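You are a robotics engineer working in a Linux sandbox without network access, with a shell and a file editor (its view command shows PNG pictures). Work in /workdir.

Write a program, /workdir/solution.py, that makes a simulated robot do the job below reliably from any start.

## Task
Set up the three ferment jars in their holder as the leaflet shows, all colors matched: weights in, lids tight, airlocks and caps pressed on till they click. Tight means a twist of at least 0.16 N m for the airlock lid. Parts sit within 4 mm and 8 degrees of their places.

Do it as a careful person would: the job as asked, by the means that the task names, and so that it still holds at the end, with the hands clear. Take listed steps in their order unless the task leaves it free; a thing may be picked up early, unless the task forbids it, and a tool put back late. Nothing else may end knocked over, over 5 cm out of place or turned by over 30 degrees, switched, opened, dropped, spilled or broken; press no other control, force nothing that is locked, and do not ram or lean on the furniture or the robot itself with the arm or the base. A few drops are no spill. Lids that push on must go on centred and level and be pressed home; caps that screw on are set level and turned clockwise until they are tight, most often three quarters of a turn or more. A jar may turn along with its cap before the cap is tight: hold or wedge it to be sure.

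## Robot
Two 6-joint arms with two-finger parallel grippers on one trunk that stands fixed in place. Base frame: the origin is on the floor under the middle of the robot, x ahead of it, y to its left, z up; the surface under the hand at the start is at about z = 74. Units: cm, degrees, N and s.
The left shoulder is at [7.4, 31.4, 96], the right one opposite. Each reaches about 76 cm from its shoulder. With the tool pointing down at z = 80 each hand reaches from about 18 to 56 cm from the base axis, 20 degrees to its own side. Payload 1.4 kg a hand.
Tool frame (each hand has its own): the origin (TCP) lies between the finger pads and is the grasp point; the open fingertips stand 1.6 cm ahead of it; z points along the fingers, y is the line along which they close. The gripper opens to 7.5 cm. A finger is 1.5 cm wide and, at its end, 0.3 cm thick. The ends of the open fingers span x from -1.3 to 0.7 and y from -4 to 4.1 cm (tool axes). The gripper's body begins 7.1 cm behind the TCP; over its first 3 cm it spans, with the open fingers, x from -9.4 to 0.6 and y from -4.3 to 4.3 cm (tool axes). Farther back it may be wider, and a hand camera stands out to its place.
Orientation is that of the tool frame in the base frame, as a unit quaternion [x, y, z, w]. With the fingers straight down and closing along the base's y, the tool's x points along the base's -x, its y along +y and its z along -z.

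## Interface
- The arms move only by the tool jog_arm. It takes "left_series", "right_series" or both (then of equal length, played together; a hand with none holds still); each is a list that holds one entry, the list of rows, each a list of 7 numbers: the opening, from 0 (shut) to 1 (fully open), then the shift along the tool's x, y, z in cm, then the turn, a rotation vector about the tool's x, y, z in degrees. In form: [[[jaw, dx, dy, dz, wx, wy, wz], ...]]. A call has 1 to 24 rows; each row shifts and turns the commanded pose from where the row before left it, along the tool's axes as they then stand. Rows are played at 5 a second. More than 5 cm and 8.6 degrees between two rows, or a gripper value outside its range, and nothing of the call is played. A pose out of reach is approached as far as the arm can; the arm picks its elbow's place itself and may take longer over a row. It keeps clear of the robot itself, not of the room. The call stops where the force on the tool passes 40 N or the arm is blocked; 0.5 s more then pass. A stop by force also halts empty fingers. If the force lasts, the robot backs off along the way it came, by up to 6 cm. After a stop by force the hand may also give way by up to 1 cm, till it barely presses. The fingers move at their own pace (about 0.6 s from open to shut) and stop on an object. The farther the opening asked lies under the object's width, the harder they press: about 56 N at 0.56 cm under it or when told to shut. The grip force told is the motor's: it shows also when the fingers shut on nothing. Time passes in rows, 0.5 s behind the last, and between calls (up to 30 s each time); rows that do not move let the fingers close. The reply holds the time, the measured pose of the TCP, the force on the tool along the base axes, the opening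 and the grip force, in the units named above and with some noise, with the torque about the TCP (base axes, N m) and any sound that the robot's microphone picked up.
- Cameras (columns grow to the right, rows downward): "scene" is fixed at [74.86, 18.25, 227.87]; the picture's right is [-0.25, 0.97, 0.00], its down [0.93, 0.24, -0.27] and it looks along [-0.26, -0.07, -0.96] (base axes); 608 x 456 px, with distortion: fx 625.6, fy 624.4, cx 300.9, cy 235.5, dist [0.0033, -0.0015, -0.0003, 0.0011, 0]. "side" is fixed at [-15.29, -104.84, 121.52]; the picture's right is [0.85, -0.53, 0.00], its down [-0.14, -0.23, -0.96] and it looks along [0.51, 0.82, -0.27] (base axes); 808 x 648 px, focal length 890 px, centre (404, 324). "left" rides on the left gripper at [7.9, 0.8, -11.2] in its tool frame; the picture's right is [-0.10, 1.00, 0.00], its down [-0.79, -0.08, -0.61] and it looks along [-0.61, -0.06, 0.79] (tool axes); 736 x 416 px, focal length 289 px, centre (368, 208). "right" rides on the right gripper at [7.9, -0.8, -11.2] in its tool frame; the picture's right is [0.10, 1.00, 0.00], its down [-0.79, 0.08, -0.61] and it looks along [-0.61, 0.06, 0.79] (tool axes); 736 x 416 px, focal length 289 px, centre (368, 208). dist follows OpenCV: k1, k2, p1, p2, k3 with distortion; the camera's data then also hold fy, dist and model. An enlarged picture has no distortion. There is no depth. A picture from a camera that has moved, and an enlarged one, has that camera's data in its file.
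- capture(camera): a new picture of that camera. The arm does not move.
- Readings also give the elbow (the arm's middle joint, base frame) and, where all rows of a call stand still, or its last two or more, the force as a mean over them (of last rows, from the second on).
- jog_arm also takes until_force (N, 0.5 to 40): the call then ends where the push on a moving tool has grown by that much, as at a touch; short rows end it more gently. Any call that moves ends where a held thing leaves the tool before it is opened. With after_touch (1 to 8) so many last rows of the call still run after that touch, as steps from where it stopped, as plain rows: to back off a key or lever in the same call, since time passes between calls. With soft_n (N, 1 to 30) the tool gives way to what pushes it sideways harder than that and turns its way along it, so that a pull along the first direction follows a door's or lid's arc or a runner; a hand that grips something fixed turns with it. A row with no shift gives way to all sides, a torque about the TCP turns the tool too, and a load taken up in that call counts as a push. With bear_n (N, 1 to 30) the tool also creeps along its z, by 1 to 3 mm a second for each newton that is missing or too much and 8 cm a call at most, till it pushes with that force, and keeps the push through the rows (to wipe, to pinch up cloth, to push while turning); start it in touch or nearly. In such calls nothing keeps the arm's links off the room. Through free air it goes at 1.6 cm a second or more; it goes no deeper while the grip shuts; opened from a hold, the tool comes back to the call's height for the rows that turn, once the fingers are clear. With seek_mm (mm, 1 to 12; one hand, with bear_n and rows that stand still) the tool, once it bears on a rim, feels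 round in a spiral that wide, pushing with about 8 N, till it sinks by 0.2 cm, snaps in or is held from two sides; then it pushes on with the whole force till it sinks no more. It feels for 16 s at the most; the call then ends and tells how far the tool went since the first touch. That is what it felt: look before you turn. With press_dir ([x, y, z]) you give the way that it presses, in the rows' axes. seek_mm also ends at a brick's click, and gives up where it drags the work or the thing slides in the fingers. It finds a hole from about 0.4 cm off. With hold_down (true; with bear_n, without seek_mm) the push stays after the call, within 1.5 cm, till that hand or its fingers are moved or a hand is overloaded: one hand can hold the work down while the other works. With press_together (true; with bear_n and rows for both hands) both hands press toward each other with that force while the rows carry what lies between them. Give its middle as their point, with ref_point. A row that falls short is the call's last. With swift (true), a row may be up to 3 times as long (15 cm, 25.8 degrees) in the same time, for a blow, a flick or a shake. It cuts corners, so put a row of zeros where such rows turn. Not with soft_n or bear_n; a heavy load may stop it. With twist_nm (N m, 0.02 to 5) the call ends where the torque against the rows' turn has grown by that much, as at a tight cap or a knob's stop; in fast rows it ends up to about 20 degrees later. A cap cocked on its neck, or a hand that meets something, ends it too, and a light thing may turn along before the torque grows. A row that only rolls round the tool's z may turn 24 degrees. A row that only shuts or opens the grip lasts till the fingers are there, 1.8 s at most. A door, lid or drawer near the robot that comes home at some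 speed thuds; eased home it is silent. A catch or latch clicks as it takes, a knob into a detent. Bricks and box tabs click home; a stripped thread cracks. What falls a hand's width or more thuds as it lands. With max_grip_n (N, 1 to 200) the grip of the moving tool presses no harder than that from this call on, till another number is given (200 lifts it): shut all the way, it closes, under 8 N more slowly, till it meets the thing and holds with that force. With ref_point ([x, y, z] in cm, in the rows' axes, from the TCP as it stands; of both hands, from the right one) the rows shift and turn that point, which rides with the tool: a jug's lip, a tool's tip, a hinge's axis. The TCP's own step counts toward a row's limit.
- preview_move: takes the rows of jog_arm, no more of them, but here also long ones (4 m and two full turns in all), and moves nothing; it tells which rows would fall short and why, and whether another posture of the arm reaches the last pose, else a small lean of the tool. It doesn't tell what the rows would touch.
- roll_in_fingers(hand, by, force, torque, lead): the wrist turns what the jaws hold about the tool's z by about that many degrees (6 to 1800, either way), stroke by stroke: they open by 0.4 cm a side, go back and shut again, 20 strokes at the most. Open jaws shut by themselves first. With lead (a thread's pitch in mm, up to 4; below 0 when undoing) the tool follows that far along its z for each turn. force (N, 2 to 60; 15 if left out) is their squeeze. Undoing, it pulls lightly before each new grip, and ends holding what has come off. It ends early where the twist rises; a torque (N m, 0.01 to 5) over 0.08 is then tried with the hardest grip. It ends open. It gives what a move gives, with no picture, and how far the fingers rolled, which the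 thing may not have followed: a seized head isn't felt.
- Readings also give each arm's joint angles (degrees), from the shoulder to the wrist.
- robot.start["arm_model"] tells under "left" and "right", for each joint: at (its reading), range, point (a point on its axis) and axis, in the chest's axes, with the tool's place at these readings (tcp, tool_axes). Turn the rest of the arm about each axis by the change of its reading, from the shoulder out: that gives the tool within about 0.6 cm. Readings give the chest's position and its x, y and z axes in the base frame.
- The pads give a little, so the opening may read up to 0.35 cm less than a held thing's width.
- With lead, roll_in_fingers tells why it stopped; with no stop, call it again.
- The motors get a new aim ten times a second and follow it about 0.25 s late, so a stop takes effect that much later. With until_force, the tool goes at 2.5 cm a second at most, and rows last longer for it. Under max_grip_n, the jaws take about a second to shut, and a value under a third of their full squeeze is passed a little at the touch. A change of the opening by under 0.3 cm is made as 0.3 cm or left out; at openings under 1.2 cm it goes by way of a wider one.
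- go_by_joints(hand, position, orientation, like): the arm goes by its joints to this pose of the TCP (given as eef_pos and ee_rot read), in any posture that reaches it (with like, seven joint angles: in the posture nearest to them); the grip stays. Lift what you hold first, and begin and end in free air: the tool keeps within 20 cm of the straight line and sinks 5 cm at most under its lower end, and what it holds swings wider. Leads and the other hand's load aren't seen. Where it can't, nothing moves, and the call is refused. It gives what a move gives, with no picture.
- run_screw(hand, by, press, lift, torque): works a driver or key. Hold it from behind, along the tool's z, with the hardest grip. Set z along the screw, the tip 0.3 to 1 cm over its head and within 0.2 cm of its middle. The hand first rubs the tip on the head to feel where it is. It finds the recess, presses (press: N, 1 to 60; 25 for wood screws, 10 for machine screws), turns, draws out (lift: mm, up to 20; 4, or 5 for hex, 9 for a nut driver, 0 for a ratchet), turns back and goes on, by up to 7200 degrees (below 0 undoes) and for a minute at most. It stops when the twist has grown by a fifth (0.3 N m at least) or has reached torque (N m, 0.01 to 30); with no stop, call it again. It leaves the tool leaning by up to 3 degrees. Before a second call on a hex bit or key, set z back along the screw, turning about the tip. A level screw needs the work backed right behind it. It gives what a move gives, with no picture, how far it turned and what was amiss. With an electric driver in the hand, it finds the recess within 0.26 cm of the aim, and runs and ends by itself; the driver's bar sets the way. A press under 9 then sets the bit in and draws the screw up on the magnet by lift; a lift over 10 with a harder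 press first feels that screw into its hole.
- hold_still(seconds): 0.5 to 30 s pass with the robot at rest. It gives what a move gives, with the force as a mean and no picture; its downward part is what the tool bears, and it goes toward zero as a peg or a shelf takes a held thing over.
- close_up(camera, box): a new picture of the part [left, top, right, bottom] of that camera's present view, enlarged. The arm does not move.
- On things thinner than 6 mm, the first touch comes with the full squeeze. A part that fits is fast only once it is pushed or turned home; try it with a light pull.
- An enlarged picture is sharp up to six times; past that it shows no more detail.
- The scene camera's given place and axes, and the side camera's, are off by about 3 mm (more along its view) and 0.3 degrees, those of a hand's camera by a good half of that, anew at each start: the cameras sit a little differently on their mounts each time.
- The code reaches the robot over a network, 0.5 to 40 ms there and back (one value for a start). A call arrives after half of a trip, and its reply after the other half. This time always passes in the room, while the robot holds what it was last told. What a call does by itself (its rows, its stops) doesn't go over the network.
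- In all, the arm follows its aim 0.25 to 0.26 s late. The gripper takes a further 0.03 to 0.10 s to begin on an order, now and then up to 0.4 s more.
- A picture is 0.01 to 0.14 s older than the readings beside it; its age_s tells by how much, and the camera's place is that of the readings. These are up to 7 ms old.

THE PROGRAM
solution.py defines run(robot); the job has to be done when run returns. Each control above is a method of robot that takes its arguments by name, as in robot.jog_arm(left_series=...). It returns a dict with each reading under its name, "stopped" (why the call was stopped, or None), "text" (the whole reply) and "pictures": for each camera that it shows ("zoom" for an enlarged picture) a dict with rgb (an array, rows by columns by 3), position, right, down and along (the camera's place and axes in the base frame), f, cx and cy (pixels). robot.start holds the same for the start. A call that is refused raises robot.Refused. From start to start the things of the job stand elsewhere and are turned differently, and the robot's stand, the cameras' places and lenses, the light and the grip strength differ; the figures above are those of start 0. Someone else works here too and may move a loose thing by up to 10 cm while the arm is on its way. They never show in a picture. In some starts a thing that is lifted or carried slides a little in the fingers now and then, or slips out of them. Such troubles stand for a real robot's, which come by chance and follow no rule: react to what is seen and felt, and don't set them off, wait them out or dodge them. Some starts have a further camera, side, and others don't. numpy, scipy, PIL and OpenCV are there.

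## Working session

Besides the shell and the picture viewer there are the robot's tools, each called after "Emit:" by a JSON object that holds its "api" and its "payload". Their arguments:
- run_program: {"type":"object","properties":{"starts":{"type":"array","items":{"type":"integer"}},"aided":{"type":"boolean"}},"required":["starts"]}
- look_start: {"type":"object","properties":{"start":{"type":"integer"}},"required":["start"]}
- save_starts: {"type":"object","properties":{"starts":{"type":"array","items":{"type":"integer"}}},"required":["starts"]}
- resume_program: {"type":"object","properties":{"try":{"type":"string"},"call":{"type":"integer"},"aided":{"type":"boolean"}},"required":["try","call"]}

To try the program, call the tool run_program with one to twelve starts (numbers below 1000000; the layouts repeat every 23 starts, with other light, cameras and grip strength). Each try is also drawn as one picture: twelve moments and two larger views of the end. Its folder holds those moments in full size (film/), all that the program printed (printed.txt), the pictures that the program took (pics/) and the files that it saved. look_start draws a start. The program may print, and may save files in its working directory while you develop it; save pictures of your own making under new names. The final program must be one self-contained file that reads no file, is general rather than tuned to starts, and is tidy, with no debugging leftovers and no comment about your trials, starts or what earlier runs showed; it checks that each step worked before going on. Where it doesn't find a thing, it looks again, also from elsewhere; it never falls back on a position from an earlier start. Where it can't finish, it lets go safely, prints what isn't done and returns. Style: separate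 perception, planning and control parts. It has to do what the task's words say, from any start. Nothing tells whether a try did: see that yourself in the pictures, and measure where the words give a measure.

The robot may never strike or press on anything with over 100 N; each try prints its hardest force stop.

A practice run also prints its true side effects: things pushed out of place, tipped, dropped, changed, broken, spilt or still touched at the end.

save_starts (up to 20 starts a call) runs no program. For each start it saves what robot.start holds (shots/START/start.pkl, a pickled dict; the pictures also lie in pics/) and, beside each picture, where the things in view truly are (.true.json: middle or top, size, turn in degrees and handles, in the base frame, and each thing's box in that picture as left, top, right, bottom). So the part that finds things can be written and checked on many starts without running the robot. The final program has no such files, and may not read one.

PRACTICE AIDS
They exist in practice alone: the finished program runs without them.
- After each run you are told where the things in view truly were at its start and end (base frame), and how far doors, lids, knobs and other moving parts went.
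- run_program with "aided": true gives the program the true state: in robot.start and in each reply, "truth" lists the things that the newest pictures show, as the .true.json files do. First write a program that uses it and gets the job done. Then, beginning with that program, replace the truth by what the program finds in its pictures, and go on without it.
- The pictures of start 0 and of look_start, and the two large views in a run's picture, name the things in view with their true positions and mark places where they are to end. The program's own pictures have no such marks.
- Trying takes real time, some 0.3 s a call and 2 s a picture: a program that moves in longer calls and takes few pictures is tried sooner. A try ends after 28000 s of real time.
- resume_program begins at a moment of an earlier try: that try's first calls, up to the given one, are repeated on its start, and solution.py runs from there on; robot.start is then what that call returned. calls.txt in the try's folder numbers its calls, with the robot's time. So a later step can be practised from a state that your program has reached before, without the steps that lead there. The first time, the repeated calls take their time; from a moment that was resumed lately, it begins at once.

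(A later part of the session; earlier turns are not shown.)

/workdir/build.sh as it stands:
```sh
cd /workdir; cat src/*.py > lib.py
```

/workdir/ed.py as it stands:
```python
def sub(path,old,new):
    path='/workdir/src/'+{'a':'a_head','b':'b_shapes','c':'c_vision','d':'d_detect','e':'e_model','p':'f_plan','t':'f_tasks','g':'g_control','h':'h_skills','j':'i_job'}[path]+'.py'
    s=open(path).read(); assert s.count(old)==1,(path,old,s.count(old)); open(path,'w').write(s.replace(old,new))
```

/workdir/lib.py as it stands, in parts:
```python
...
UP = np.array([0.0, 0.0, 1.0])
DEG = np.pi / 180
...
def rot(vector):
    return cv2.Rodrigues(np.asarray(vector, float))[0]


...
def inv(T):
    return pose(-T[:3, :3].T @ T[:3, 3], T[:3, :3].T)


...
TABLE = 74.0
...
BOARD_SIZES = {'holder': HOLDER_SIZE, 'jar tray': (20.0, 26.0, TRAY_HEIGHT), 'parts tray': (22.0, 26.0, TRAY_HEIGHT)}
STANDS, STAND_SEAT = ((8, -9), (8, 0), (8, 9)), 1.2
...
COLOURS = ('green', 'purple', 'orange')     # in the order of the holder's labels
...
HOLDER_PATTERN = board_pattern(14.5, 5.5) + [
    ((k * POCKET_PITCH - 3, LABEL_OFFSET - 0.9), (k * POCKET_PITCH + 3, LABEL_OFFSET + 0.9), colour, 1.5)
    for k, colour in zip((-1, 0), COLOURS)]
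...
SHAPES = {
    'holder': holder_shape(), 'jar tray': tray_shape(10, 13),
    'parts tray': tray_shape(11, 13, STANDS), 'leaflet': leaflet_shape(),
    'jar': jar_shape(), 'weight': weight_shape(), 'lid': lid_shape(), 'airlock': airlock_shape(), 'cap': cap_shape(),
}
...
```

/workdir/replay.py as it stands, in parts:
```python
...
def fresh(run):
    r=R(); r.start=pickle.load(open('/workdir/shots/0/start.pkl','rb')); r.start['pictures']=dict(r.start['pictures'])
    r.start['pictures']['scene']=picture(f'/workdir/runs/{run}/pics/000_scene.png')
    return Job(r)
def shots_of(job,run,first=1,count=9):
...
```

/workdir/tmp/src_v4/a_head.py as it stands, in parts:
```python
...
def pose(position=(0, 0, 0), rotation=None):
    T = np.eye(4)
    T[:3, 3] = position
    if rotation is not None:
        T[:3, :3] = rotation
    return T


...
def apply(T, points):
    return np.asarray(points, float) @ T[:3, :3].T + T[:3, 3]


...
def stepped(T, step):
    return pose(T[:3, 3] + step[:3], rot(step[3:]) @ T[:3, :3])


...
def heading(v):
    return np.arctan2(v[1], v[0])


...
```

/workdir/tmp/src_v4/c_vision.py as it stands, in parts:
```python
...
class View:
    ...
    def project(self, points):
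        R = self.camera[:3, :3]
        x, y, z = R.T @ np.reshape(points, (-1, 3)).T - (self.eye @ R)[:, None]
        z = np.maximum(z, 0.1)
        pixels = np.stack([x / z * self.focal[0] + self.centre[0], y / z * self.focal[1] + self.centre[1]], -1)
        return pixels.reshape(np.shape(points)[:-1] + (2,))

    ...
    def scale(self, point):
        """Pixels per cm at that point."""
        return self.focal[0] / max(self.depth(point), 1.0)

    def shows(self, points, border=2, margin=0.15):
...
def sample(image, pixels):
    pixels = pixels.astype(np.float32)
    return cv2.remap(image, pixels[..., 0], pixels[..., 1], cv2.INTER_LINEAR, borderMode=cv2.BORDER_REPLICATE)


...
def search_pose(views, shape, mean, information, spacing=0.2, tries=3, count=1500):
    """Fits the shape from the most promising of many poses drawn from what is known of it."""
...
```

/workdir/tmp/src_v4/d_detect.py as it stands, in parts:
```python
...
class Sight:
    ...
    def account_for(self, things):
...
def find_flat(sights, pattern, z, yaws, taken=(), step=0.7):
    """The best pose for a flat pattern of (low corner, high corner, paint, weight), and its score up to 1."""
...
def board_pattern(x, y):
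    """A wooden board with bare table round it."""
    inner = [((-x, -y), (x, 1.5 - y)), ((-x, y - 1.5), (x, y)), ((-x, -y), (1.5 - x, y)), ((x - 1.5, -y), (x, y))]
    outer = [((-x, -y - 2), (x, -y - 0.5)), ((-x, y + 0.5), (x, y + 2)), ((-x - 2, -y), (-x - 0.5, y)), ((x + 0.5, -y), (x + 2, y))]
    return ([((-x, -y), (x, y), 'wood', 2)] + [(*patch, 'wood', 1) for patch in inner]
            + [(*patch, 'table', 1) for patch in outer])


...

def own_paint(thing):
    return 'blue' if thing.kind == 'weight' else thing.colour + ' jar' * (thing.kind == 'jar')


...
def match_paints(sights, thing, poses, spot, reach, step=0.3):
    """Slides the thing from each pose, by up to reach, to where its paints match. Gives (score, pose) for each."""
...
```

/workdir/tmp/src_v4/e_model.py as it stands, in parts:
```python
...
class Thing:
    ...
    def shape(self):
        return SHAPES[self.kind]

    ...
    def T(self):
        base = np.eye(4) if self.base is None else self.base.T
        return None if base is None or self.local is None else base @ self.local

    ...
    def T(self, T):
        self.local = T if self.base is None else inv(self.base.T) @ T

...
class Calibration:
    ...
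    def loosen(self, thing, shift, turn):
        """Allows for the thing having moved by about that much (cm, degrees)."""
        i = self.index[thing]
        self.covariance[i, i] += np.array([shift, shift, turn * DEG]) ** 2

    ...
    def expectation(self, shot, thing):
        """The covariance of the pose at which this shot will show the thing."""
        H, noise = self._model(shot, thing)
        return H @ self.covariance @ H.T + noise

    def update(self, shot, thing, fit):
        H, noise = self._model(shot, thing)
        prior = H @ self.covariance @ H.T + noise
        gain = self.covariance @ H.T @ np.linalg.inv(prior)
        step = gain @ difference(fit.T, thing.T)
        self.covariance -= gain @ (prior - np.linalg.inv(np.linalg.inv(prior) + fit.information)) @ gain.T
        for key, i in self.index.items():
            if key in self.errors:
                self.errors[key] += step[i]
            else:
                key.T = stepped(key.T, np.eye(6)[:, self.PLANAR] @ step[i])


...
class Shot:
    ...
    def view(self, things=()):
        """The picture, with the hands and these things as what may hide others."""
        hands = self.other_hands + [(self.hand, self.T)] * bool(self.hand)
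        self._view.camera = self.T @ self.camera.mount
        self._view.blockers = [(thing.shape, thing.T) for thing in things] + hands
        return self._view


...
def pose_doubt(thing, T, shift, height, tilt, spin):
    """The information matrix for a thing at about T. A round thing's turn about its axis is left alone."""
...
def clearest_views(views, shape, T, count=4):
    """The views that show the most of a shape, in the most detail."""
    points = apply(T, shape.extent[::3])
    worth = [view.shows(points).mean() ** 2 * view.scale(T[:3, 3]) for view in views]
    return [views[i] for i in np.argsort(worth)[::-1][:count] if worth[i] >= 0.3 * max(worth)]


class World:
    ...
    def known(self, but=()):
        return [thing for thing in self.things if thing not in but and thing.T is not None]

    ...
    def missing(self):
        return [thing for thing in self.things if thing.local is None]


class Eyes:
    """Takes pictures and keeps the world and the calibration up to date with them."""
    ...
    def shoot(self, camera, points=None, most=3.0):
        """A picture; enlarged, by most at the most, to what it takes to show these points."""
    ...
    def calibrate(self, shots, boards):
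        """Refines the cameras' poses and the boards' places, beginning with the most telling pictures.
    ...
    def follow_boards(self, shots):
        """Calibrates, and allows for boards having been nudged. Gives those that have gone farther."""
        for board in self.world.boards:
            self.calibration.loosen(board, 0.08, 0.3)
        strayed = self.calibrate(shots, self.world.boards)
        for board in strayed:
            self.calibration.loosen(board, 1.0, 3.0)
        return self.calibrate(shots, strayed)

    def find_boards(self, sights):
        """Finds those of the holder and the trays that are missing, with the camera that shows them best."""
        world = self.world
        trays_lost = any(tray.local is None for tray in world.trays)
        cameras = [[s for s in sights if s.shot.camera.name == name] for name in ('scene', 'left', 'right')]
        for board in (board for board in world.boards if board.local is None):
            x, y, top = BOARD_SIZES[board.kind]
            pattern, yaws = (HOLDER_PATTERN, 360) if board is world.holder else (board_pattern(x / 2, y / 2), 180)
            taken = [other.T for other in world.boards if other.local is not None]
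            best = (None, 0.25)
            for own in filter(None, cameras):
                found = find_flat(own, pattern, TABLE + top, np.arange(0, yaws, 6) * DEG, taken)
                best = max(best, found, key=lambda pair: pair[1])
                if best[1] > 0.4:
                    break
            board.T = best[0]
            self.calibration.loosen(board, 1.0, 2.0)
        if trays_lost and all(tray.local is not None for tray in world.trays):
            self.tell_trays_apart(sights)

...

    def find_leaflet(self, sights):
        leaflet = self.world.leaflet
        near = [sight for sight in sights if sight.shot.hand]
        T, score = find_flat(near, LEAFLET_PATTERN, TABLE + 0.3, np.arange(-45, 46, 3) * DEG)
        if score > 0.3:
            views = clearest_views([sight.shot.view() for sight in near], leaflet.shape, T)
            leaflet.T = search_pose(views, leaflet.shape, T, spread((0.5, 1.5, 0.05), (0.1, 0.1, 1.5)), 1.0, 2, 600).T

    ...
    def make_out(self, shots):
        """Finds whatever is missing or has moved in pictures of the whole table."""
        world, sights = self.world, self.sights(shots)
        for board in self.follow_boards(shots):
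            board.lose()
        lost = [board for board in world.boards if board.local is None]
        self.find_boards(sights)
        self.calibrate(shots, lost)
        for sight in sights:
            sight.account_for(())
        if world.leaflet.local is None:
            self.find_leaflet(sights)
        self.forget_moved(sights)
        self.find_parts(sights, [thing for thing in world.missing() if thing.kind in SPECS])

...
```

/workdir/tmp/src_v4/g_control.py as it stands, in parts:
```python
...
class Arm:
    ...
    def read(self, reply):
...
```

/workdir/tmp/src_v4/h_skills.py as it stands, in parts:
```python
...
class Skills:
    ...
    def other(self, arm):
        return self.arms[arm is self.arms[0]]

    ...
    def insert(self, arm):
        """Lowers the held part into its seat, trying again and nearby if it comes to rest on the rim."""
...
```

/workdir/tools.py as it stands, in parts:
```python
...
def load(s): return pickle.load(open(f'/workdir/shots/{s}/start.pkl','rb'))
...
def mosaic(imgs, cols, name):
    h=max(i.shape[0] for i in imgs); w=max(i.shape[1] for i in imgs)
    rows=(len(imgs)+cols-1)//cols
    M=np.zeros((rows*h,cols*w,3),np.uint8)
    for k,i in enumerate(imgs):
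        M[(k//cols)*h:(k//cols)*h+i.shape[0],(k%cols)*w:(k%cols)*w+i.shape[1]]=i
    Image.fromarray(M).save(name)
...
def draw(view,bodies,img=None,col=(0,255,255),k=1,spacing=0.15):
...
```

View /workdir/tmp/a.png

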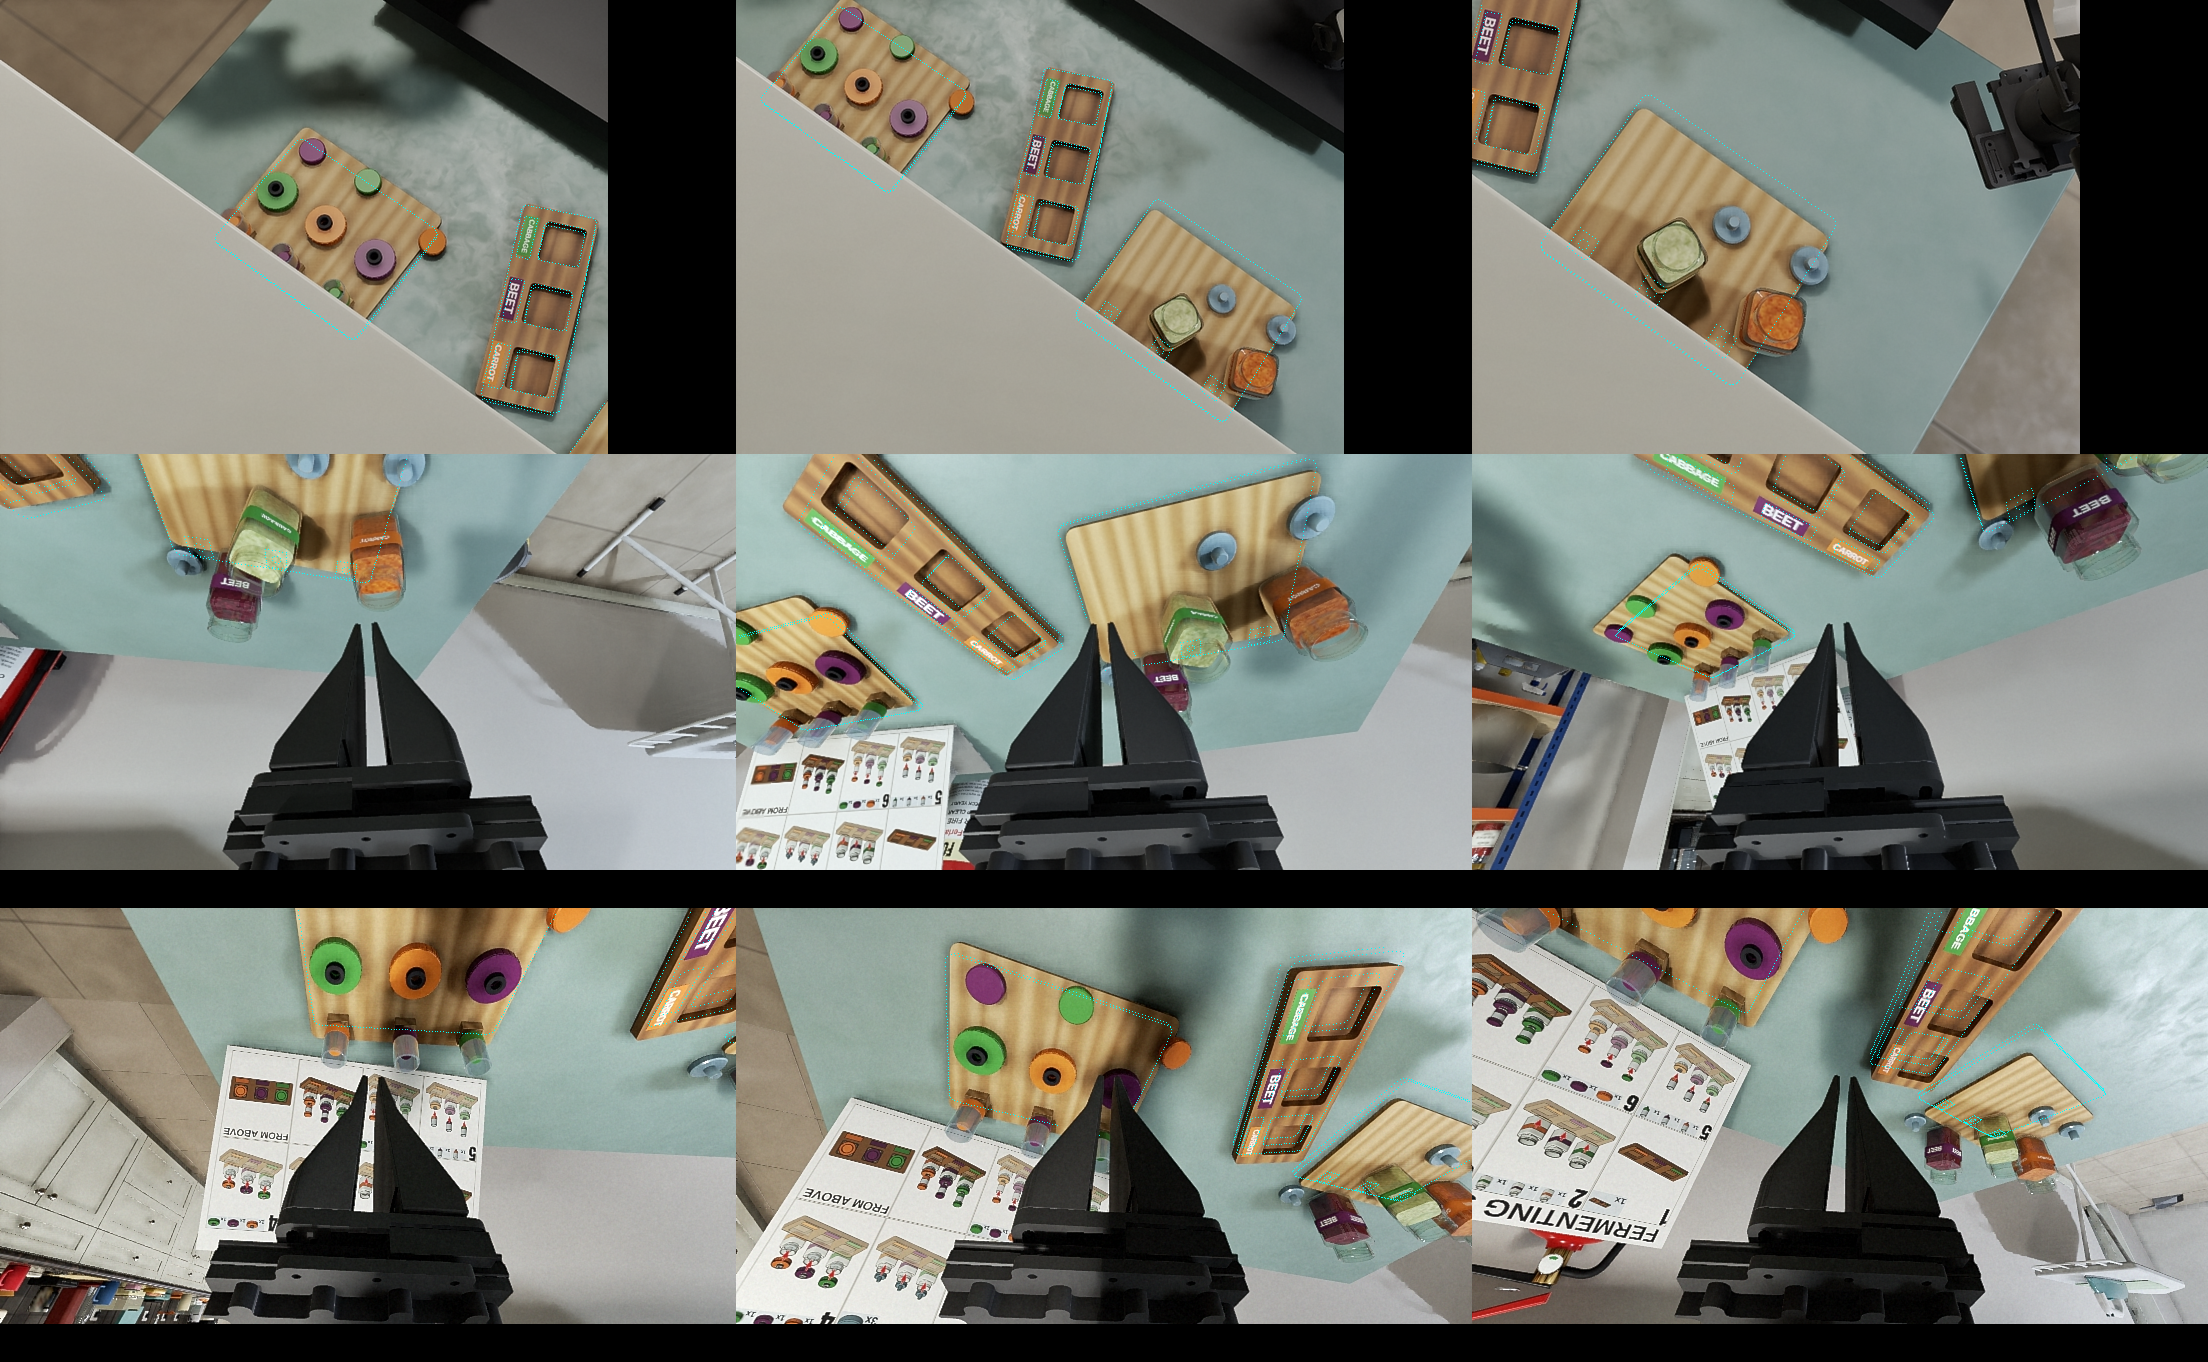

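```bash
cd /workdir && cat > tmp/e1.py <<'E'
import sys; sys.path.insert(0,'/workdir')
from ed import sub
sub('e',"""            else:
                key.T = stepped(key.T""","""            elif key.local is not None:
                key.T = stepped(key.T""")
sub('e',"""        strayed = self.calibrate(shots, self.world.boards)
        for board in strayed:
            self.calibration.loosen(board, 1.0, 3.0)
        return self.calibrate(shots, strayed)
""","""        strayed = self.calibrate(shots, self.world.boards)
        if strayed and all(shot.hand for shot in shots):
            second = self.shoot(self.scene, np.vstack([apply(board.T, 1.2 * board.shape.corners) for board in strayed]), 4)
            shots, strayed = [second, *shots], self.calibrate([second], strayed)
        for board in strayed:
            self.calibration.loosen(board, 1.0, 3.0)
        return self.calibrate(shots, strayed)
""")
s=open('/workdir/src/e_model.py').read()
a=s.index("    def find_boards(self, sights):"); b=s.index("    def find_leaflet(self, sights):")
s=s[:a]+'''    def find_board(self, sights, board):
        """Finds the holder or a tray roughly, with the camera that shows it best."""
        x, y, top = BOARD_SIZES[board.kind]
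        pattern, yaws = (HOLDER_PATTERN, 360) if board is self.world.holder else (board_pattern(x / 2, y / 2), 180)
        taken = [other.T for other in self.world.boards if other.local is not None]
        best = (None, 0.3)
        for name in ('scene', 'left', 'right'):
            own = [sight for sight in sights if sight.shot.camera.name == name]
            if own and best[1] < 0.5:
                found = find_flat(own, pattern, TABLE + top, np.arange(0, yaws, 6) * DEG, taken)
                best = max(best, found, key=lambda pair: pair[1])
        board.T = best[0]
        self.calibration.loosen(board, 1.0, 2.0)

    def tell_trays_apart(self, shots):
        """The trays differ in their width and in the stands that one of them has."""
        def merit(tray, place, T):
            doubts = [(shot.view(), self.calibration.expectation(shot, place)) for shot in shots]
            return sum(search_pose([view], tray.shape, T, np.linalg.inv(doubt), 0.6, 1, 500).score for view, doubt in doubts
                       if view.shows(apply(place.T, place.shape.extent)).mean() > 0.6)

        trays, best = self.world.trays, {}
        for tray, place in itertools.product(trays, trays):
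            poses = [place.T @ pose(rotation=rot(UP * k * np.pi / 2)) for k in range(4)]
            best[tray, place] = max(((merit(tray, place, T), T) for T in poses), key=first)
        places = max(itertools.permutations(trays), key=lambda places: sum(best[pair][0] for pair in zip(trays, places)))
        for tray, place in zip(trays, places):
            tray.T = best[tray, place][1]

'''+s[b:]
open('/workdir/src/e_model.py','w').write(s)
sub('e',"""        lost = [board for board in world.boards if board.local is None]
        self.find_boards(sights)
        self.calibrate(shots, lost)
""","""        for boards in ([world.holder], world.trays):
            lost = [board for board in boards if board.local is None]
            for board in lost:
                for sight in sights:
                    sight.account_for(())
                self.find_board(sights, board)
            if lost and boards is world.trays and all(tray.local is not None for tray in boards):
                self.tell_trays_apart(shots)
            self.calibrate(shots, lost)
""")
E
python tmp/e1.py && sh build.sh && cat > tmp/r5.py <<'E'
import sys; sys.path.insert(0,'/workdir')
from replay import *
import inspect as I, textwrap
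src=textwrap.dedent(I.getsource(Eyes.tell_trays_apart)).replace("    places = max(","    print('   ',[[round(merit(t,p,p.T@pose(rotation=rot(UP*k*np.pi/2))),2).item() for k in range(4)] for t in trays for p in trays])\n    places = max(")+"    print('   ',[(t.T[:2,3],round(heading(t.T[:3,0])/DEG)) for t in trays]); raise StopIteration\n"
exec(src,lib.__dict__); Eyes.tell_trays_apart=lib.tell_trays_apart
_f=lib.find_flat
def ff(s,*a):
    r=_f(s,*a); print(s[0].shot.camera.name[0],'%.2f'%r[1],end=' '); return r
lib.find_flat=ff
for run in sys.argv[1:]:
    t0=time.time(); print(run,end=' ')
    job=fresh(run); shots=shots_of(job,run)
    try: job.eyes.make_out(shots)
    except StopIteration: pass
    print('    %.0fs'%(time.time()-t0))
E
(python tmp/r5.py 024_start118 024_start11{0,1,2,3,4} 021_start10{0,1,2,3,4} > tmp/o1.txt 2>&1 &  python tmp/r5.py 024_start11{5,6,7,9} 024_start120 021_start10{5,6,7,8,9} > tmp/o2.txt 2>&1; wait); cat tmp/o1.txt tmp/o2.txt
```

```text
024_start118 s 0.67 s 0.17 l 0.35 r 0.43 s 0.19 l 0.50 r 0.32     [[3.07, 2.06, 3.04, 1.98], [2.04, 1.9, 1.92, 1.83], [3.37, 2.35, 3.26, 2.19], [2.69, 1.72, 2.69, 1.72]]
    [(array([ 47.5, -26.3]), 0), (array([47.5, 33.9]), 0)]
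    14s
024_start110 s 0.73 s 0.58 s 0.60     [[2.17, 1.29, 2.45, 1.3], [1.52, 1.34, 1.65, 1.33], [2.16, 1.59, 2.16, 1.6], [2.33, 1.53, 2.25, 1.53]]
    [(array([ 48.9, -19.3]), -6), (array([49.6, 39.5]), 0)]
    10s
024_start111 s 0.60 s 0.46 l 0.37 r 0.45 s 0.64     [[3.34, 2.24, 2.84, 2.31], [2.44, 1.71, 2.38, 1.72], [2.99, 2.05, 3.0, 2.08], [3.21, 2.11, 3.12, 2.21]]
    [(array([ 53.1, -12.3]), 0), (array([53.8, 47.9]), 0)]
    11s
024_start112 s 0.70 s 0.50 s 0.47 l 0.31 r 0.17     [[4.28, 3.09, 4.0, 3.2], [2.25, 1.68, 1.81, 1.77], [4.04, 3.65, 4.05, 3.63], [3.16, 1.78, 3.18, 1.83]]
    [(array([ 52.4, -26.3]), 0), (array([53.8, 35.3]), 180)]
    13s
024_start113 s 0.72 s 0.48 l 0.40 r 0.44 s 0.60     [[4.38, 3.01, 3.82, 3.01], [3.07, 2.5, 2.85, 2.5], [3.78, 3.21, 3.78, 3.15], [3.94, 2.74, 3.9, 2.75]]
    [(array([ 53.8, -25.6]), 0), (array([53.1, 35.3]), 0)]
    14s
024_start114 s 0.66 s 0.46 l 0.37 r 0.47 s 0.56     [[4.4, 2.5, 4.17, 2.73], [2.31, 1.99, 2.32, 2.02], [4.19, 3.18, 3.96, 3.15], [3.29, 2.23, 3.29, 2.24]]
    [(array([ 46.1, -21.4]), 6), (array([50.3, 36.7]), 174)]
    13s
021_start100 s 0.66 s 0.47 l 0.40 r 0.48 s 0.61     [[3.67, 2.47, 3.52, 2.64], [2.37, 1.83, 2.26, 1.79], [3.43, 2.44, 3.45, 2.45], [3.31, 2.13, 3.31, 1.99]]
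    [(array([ 47.5, -30.5]), 0), (array([48.2, 29.7]), 180)]
    13s
021_start101 s 0.71 s 0.43 l 0.36 r 0.40 s 0.35 l 0.25 r 0.37     [[2.05, 1.64, 2.17, 1.72], [3.46, 1.97, 3.04, 2.34], [2.96, 1.65, 2.96, 1.65], [2.96, 2.39, 2.98, 2.39]]
    [(array([ 52.4, -17.9]), 0), (array([53.1, 45.1]), -6)]
    14s
021_start102 s 0.68 s 0.47 l 0.40 r 0.52 s 0.44 l 0.46 r 0.25     [[3.3, 2.09, 3.07, 1.94], [2.12, 1.77, 2.23, 1.79], [2.95, 2.16, 2.87, 2.11], [2.95, 1.94, 2.95, 1.94]]
    [(array([ 49.6, -31.2]), 6), (array([48.9, 30.4]), 174)]
    12s
021_start103 s 0.78 s 0.56 s 0.56     [[4.17, 2.56, 3.63, 2.86], [1.89, 1.55, 1.89, 1.48], [3.75, 2.85, 3.75, 2.87], [2.77, 1.76, 2.75, 1.81]]
    [(array([ 53.1, -17.2]), 0), (array([53.8, 43.7]), 0)]
    12s
021_start104 s 0.73 s 0.54 s 0.56     [[4.46, 2.95, 3.99, 3.05], [2.27, 1.81, 1.98, 1.8], [3.74, 3.18, 3.72, 3.3], [3.19, 2.06, 3.19, 2.06]]
    [(array([ 53.8, -20.7]), 0), (array([53.1, 39.5]), 0)]
    11s
024_start115 s 0.75 s 0.49 l 0.38 r 0.42 s 0.55     [[3.99, 2.77, 3.74, 2.93], [2.24, 1.89, 2.32, 1.92], [3.78, 2.92, 3.76, 2.87], [2.97, 2.06, 2.97, 2.06]]
    [(array([ 48.2, -15.8]), 0), (array([48.9, 44.4]), 180)]
    13s
024_start116 s 0.75 s 0.43 l 0.28 r 0.40 s 0.49 l 0.37 r 0.28     [[4.54, 2.84, 3.94, 2.75], [2.82, 2.19, 2.74, 1.97], [3.87, 2.81, 3.73, 2.88], [3.75, 2.15, 3.87, 2.19]]
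    [(array([ 53.1, -16.5]), 0), (array([53.1, 44.4]), 180)]
    13s
024_start117 s 0.78 s 0.52 s 0.56     [[3.23, 2.03, 2.72, 2.07], [2.47, 1.94, 2.26, 2.0], [2.56, 2.09, 2.6, 2.13], [3.27, 1.76, 3.25, 1.76]]
    [(array([ 53.1, -31.2]), 0), (array([53.8, 29.7]), 0)]
    12s
024_start119 s 0.71 s 0.50 s 0.46 l 0.32 r 0.14     [[4.51, 2.95, 3.97, 3.01], [2.05, 1.53, 1.89, 1.62], [3.97, 3.18, 3.92, 3.26], [2.53, 1.83, 2.58, 1.82]]
    [(array([ 53.8, -15.1]), 0), (array([53.1, 45.1]), 180)]
    14s
024_start120 s 0.66 s 0.54 s 0.49 l 0.50 r 0.29     [[3.51, 2.53, 3.96, 2.35], [2.41, 1.94, 2.44, 1.89], [3.56, 2.42, 3.56, 2.6], [3.04, 1.85, 3.12, 1.85]]
    [(array([ 49.6, -11.6]), -6), (array([50.3, 49.3]), 180)]
    12s
021_start105 s 0.72 s 0.58 s 0.54     [[2.17, 1.51, 2.47, 1.55], [1.45, 1.3, 1.56, 1.36], [2.16, 1.55, 2.16, 1.55], [2.01, 1.5, 2.02, 1.63]]
    [(array([ 49.6, -26.3]), -6), (array([48.9, 33.9]), -6)]
    12s
021_start106 s 0.76 s 0.39 l 0.32 r 0.39 s 0.46 l 0.40 r 0.33     [[3.4, 2.03, 2.97, 2.16], [2.32, 1.99, 2.35, 1.98], [3.15, 2.33, 3.16, 2.32], [3.03, 2.23, 3.03, 2.23]]
    [(array([ 48.9, -15.8]), 6), (array([48.2, 44.4]), 0)]
    13s
021_start107 s 0.73 s 0.40 l 0.34 r 0.38 s 0.55     [[3.78, 2.53, 3.54, 2.43], [1.24, 1.03, 1.21, 1.04], [3.64, 2.65, 3.64, 2.66], [1.82, 1.09, 1.82, 1.25]]
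    [(array([ 48.9, -15.8]), 0), (array([48.9, 45.1]), 180)]
    13s
021_start108 s 0.77 s 0.47 l 0.37 r 0.39 s 0.57     [[3.35, 2.4, 3.65, 2.33], [2.82, 2.15, 2.69, 2.12], [3.35, 2.36, 3.37, 2.52], [3.73, 2.44, 3.73, 2.45]]
    [(array([ 48.2, -15.8]), -6), (array([48.2, 45.1]), 180)]
    13s
021_start109 s 0.72 s 0.46 l 0.44 r 0.41 s 0.51     [[2.72, 1.98, 3.03, 1.8], [2.28, 1.51, 2.27, 1.62], [2.63, 2.06, 2.46, 2.05], [2.91, 1.81, 2.92, 1.81]]
    [(array([ 48.2, -21.4]), -6), (array([47.5, 38.8]), -6)]
    11s
```

```bash
cd /workdir && cat > tmp/e2.py <<'E'
import sys; sys.path.insert(0,'/workdir')
from ed import sub
sub('e',"best = (None, 0.3)","best = (None, 0.25)")
sub('e',"""best[tray, place] = max(((merit(tray, place, T), T) for T in poses), key=first)""","""best[tray, place] = max(((merit(tray, place, T) + 0.1 * T[0, 0], T) for T in poses), key=first)""")
sub('e','''"""The trays differ in their width and in the stands that one of them has."""''','''"""The trays differ in their width and in the stands that one of them has, more likely at its far side."""''')
sub('d','''def own_paint(thing):
    return 'blue' if thing.kind == 'weight' else thing.colour + ' jar' * (thing.kind == 'jar')
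''','''def own_paint(thing, colour=None):
    return 'blue' if thing.kind == 'weight' else (colour or thing.colour) + ' jar' * (thing.kind == 'jar')


def colour_lead(sights, thing, T, others):
    """By how much the thing's colour outdoes the two others at that pose, from -1 to 1."""
    points, amounts, total = apply(T, thing.shape.coat), np.zeros(len(COLOURS)), 1e-6
    for sight in sights if thing.colour else ():
        view = sight.shot.view(others)
        pixels = view.project(points[view.shows(points)])
        if len(pixels):
            amounts += [sample(sight.paints[own_paint(thing, colour)], pixels[None]).sum() * view.scale(T[:3, 3]) for colour in COLOURS]
            total += len(pixels) * view.scale(T[:3, 3])
    own = np.array(COLOURS) == thing.colour
    return (amounts[own].sum() - amounts[~own].max()) / total
''')
E
python tmp/e2.py && sh build.sh && cat > tmp/r6.py <<'E'
import sys; sys.path.insert(0,'/workdir')
from replay import *
for run in sys.argv[1:]:
    job=fresh(run); shots=shots_of(job,run); job.eyes.make_out(shots); w=job.world
    pickle.dump((job,shots),open(f'/workdir/tmp/sv_{run}.pkl','wb'))
    sights=job.eyes.sights(shots); A=w.parts['airlock']
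    print(run,'stands',[[round(float(colour_lead(sights,p,w.trays[0].T@pose((x,y,STAND_SEAT)),w.known(A))),2) for p in A] for x,y in STANDS],[ (None if p.local is None else 'lie' if p.T[2,2]<.5 else round(apply(inv(w.trays[0].T),p.T[:3,3])[1]/9)) for p in A])
    print('    ',{k:[None if p.local is None else round(float(colour_lead(sights,p,p.T,w.known([p]))),2) for p in ps] for k,ps in w.parts.items() if k!='weight'},[str(t) for t in w.missing()],flush=True)
E
(python tmp/r6.py 024_start118 024_start11{0,1,2,3,4} 021_start10{0,1,2,3,4} > tmp/o1.txt 2>&1 &  python tmp/r6.py 024_start11{5,6,7,9} 024_start120 021_start10{5,6,7,8,9} > tmp/o2.txt 2>&1; wait); cat tmp/o1.txt tmp/o2.txt; ls -la tmp/sv_* | head -3; df -h /workdir | tail -1
```

```text
024_start118 stands [[-0.03, -0.07, 0.03], [-0.05, 0.01, -0.01], [0.01, -0.01, -0.03]] [None, None, None]
     {'jar': [0.77, 0.42, 0.68], 'lid': [0.62, 0.58, 0.62], 'airlock': [None, None, None], 'cap': [0.6, 0.57, 0.75]} ['green airlock', 'purple airlock', 'orange airlock']
024_start110 stands [[-0.03, -0.03, 0.03], [-0.01, -0.01, 0.01], [0.25, -0.28, -0.25]] [1, 'lie', 'lie']
     {'jar': [0.71, 0.52, 0.73], 'lid': [0.58, 0.53, 0.57], 'airlock': [0.2, 0.61, 0.28], 'cap': [0.53, 0.54, 0.49]} []
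024_start111 stands [[-0.01, -0.01, 0.01], [-0.01, -0.01, 0.01], [0.09, -0.11, -0.09]] ['lie', 'lie', 'lie']
     {'jar': [0.76, 0.54, 0.66], 'lid': [0.58, 0.49, 0.7], 'airlock': [0.68, 0.47, 0.54], 'cap': [0.63, 0.51, 0.64]} []
024_start112 stands [[-0.01, -0.01, 0.01], [-0.24, 0.12, -0.12], [0.0, -0.0, -0.0]] [0, 1, 'lie']
     {'jar': [0.74, 0.5, 0.79], 'lid': [0.56, 0.48, 0.65], 'airlock': [-0.2, -0.02, 0.54], 'cap': [0.58, 0.55, 0.68]} []
024_start113 stands [[-0.01, -0.01, 0.01], [-0.02, -0.02, 0.02], [-0.06, 0.03, -0.03]] ['lie', 'lie', 'lie']
     {'jar': [0.75, 0.49, 0.79], 'lid': [0.65, 0.52, 0.75], 'airlock': [0.69, 0.58, 0.68], 'cap': [0.62, 0.64, 0.75]} []
024_start114 stands [[-0.04, -0.04, 0.04], [-0.25, 0.15, -0.15], [0.2, -0.25, -0.2]] [0, 1, 'lie']
     {'jar': [0.71, 0.61, 0.8], 'lid': [0.5, 0.52, 0.73], 'airlock': [-0.17, -0.15, 0.8], 'cap': [0.49, 0.44, 0.85]} []
021_start100 stands [[-0.06, -0.06, 0.06], [-0.05, 0.03, -0.03], [-0.02, -0.02, 0.02]] ['lie', 'lie', 'lie']
     {'jar': [0.72, 0.54, 0.77], 'lid': [0.65, 0.45, 0.65], 'airlock': [0.63, 0.52, 0.47], 'cap': [0.55, 0.59, 0.69]} []
021_start101 stands [[-0.38, -0.38, 0.38], [-0.01, -0.01, 0.01], [-0.03, -0.03, 0.03]] ['lie', 'lie', -1]
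     {'jar': [0.72, 0.65, 0.65], 'lid': [0.56, 0.6, 0.64], 'airlock': [0.58, 0.41, 0.34], 'cap': [0.58, 0.53, 0.61]} []
021_start102 stands [[-0.01, -0.01, 0.01], [-0.02, -0.02, 0.02], [-0.06, -0.06, 0.06]] ['lie', 'lie', 'lie']
     {'jar': [0.69, 0.6, 0.88], 'lid': [0.46, 0.5, 0.67], 'airlock': [0.62, 0.61, 0.55], 'cap': [0.62, 0.52, 0.76]} []
021_start103 stands [[-0.43, -0.43, 0.43], [-0.04, 0.02, -0.02], [-0.01, -0.01, 0.01]] ['lie', 'lie', -1]
     {'jar': [0.8, 0.55, 0.82], 'lid': [0.56, 0.57, 0.69], 'airlock': [0.62, 0.48, 0.41], 'cap': [0.67, 0.5, 0.73]} []
021_start104 stands [[-0.44, -0.44, 0.44], [-0.01, -0.01, 0.01], [-0.03, -0.03, 0.03]] ['lie', 'lie', -1]
     {'jar': [0.67, 0.51, 0.76], 'lid': [0.54, 0.51, 0.62], 'airlock': [0.45, 0.53, 0.44], 'cap': [0.55, 0.54, 0.64]} []
024_start115 stands [[-0.4, -0.4, 0.4], [-0.01, -0.01, 0.01], [-0.0, -0.0, 0.0]] ['lie', 'lie', -1]
     {'jar': [0.6, 0.54, 0.71], 'lid': [0.55, 0.5, 0.72], 'airlock': [0.62, 0.43, 0.42], 'cap': [0.65, 0.56, 0.63]} []
024_start116 stands [[-0.03, -0.03, 0.03], [-0.33, 0.23, -0.23], [0.04, -0.06, -0.04]] [0, None, 'lie']
     {'jar': [0.74, 0.56, 0.86], 'lid': [0.55, 0.54, 0.81], 'airlock': [-0.28, None, 0.84], 'cap': [0.57, 0.44, 0.77]} ['purple airlock']
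024_start117 stands [[-0.01, -0.01, 0.01], [-0.06, -0.06, 0.06], [-0.01, -0.01, 0.01]] ['lie', 'lie', 'lie']
     {'jar': [0.87, 0.69, 0.91], 'lid': [0.57, 0.53, 0.88], 'airlock': [0.57, 0.5, 0.36], 'cap': [0.66, 0.59, 0.91]} []
024_start119 stands [[-0.01, -0.01, 0.01], [-0.01, -0.01, 0.01], [-0.01, -0.01, 0.01]] ['lie', 'lie', 'lie']
     {'jar': [0.78, 0.53, 0.7], 'lid': [0.57, 0.56, 0.7], 'airlock': [0.62, 0.48, 0.6], 'cap': [0.66, 0.63, 0.63]} []
024_start120 stands [[-0.02, -0.0, 0.0], [-0.01, -0.02, 0.01], [-0.01, -0.01, 0.01]] ['lie', 'lie', 'lie']
     {'jar': [0.85, 0.54, 0.84], 'lid': [0.55, 0.48, 0.73], 'airlock': [0.52, 0.42, 0.65], 'cap': [0.54, 0.5, 0.66]} []
021_start105 stands [[-0.16, -0.16, 0.16], [-0.03, -0.03, 0.03], [-0.02, -0.02, 0.02]] ['lie', 'lie', 'lie']
     {'jar': [0.72, 0.49, 0.78], 'lid': [0.59, 0.54, 0.79], 'airlock': [0.51, 0.48, 0.51], 'cap': [0.55, 0.59, 0.64]} []
021_start106 stands [[-0.38, -0.38, 0.38], [-0.02, -0.02, 0.02], [0.07, -0.09, -0.07]] ['lie', 'lie', -1]
     {'jar': [0.84, 0.71, 0.86], 'lid': [0.63, 0.61, 0.8], 'airlock': [0.76, 0.56, 0.33], 'cap': [0.57, 0.54, 0.77]} []
021_start107 stands [[-0.33, -0.33, 0.33], [-0.19, 0.12, -0.12], [0.05, -0.06, -0.05]] ['lie', 0, -1]
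     {'jar': [0.82, 0.56, 0.77], 'lid': [0.59, 0.6, 0.57], 'airlock': [0.64, 0.06, 0.33], 'cap': [0.56, 0.49, 0.55]} []
021_start108 stands [[-0.42, -0.42, 0.42], [-0.29, 0.18, -0.18], [0.08, -0.11, -0.08]] ['lie', 0, -1]
     {'jar': [0.6, 0.57, 0.84], 'lid': [0.49, 0.48, 0.73], 'airlock': [0.56, 0.14, 0.42], 'cap': [0.67, 0.6, 0.71]} []
021_start109 stands [[-0.03, -0.03, 0.03], [-0.24, 0.15, -0.15], [-0.0, -0.0, 0.0]] ['lie', 0, 'lie']
     {'jar': [0.68, 0.6, 0.84], 'lid': [0.59, 0.51, 0.7], 'airlock': [0.59, 0.11, 0.75], 'cap': [0.48, 0.5, 0.72]} []
-rw-r--r-- 1 agent agent 151975781 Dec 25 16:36 tmp/sv_021_start100.pkl
-rw-r--r-- 1 agent agent 180284064 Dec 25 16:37 tmp/sv_021_start101.pkl
-rw-r--r-- 1 agent agent 156011694 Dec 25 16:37 tmp/sv_021_start102.pkl
/dev/vda        252G  9.2G   72G  12% /
```

```bash
cd /workdir && cat > tmp/r4.py <<'E'
import sys; sys.path.insert(0,'/workdir')
from replay import *
from tools import draw, mosaic
run=sys.argv[1]
job,shots=pickle.load(open(f'/workdir/tmp/sv_{run}.pkl','rb')); w=job.world
sights=job.eyes.sights(shots); A=w.parts['airlock']
print([t.T[:2,3] for t in w.trays],heading(w.trays[0].T[:3,0])/DEG)
for p in A:
    known=w.known(A)
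    for s in sights: s.account_for(known)
    for x,y in STANDS:
        T=w.trays[0].T@pose((x,y,STAND_SEAT))
        (sc,T2),=match_paints(sights,p,[T],T[:3,3]+3*UP,0.3)
        views=clearest_views([s.shot.view(known) for s in sights],p.shape,T2)
        fit=search_pose(views,p.shape,T2,pose_doubt(p,T2,0.35,0.15,3,7),0.3,1,400)
        print(p,(x,y),'paint %.2f edge %.2f'%(sc,fit.merit),[round(float(colour_lead([s],p,T,known)),2) for s in sights])
ims=[]
for s in sights:
    v=s.shot.view(); P=w.trays[0].T@pose((8,0,4)); c=v.project(P[:3,3]); r=int(15*v.scale(P[:3,3]))
    img=draw(v,[(SHAPES['airlock'],w.trays[0].T@pose((x,y,STAND_SEAT))) for x,y in STANDS]+[(w.trays[0].shape,w.trays[0].T)],k=3,spacing=0.25)
    M=np.array([[480/(6*r),0,240-c[0]*3*480/(6*r)],[0,480/(6*r),200-c[1]*3*480/(6*r)]])
    if 0<c[0]<v.size[0] and 0<c[1]<v.size[1]: ims.append(cv2.warpAffine(img,M,(480,400),flags=cv2.INTER_AREA))
mosaic(ims,4,f'/workdir/tmp/{sys.argv[2]}.png')
E
python tmp/r4.py 024_start118 a
```

```text
[array([ 44.62, -26.4 ]), array([47.91, 33.63])] 0.08360054867960397
green airlock (8, -9) paint -0.29 edge 0.27 [0.1, 0.1, 0.0, 0.0, -0.02, -0.0, -0.11, -0.2, 0.0]
green airlock (8, 0) paint -0.22 edge 0.14 [-0.02, -0.02, 0.0, 0.0, -0.12, -0.01, -0.07, -0.12, -0.11]
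green airlock (8, 9) paint -0.48 edge 0.23 [-0.12, -0.12, 0.0, 0.0, -0.0, 0.04, 0.05, 0.0, 0.11]
purple airlock (8, -9) paint -0.29 edge 0.27 [-0.11, -0.11, 0.0, 0.0, -0.02, -0.0, -0.11, -0.2, 0.0]
purple airlock (8, 0) paint -0.26 edge 0.23 [-0.02, -0.02, 0.0, 0.0, -0.12, -0.0, 0.01, 0.1, 0.1]
purple airlock (8, 9) paint -0.45 edge 0.23 [0.11, 0.12, 0.0, 0.0, -0.04, -0.04, -0.05, -0.16, -0.11]
orange airlock (8, -9) paint -0.31 edge 0.27 [-0.1, -0.1, 0.0, 0.0, 0.02, 0.0, 0.11, 0.2, 0.0]
orange airlock (8, 0) paint -0.23 edge 0.14 [0.02, 0.02, 0.0, 0.0, 0.12, 0.0, -0.01, -0.1, -0.1]
orange airlock (8, 9) paint -0.43 edge 0.23 [-0.11, -0.12, 0.0, 0.0, 0.0, -0.04, -0.05, -0.0, -0.11]
```

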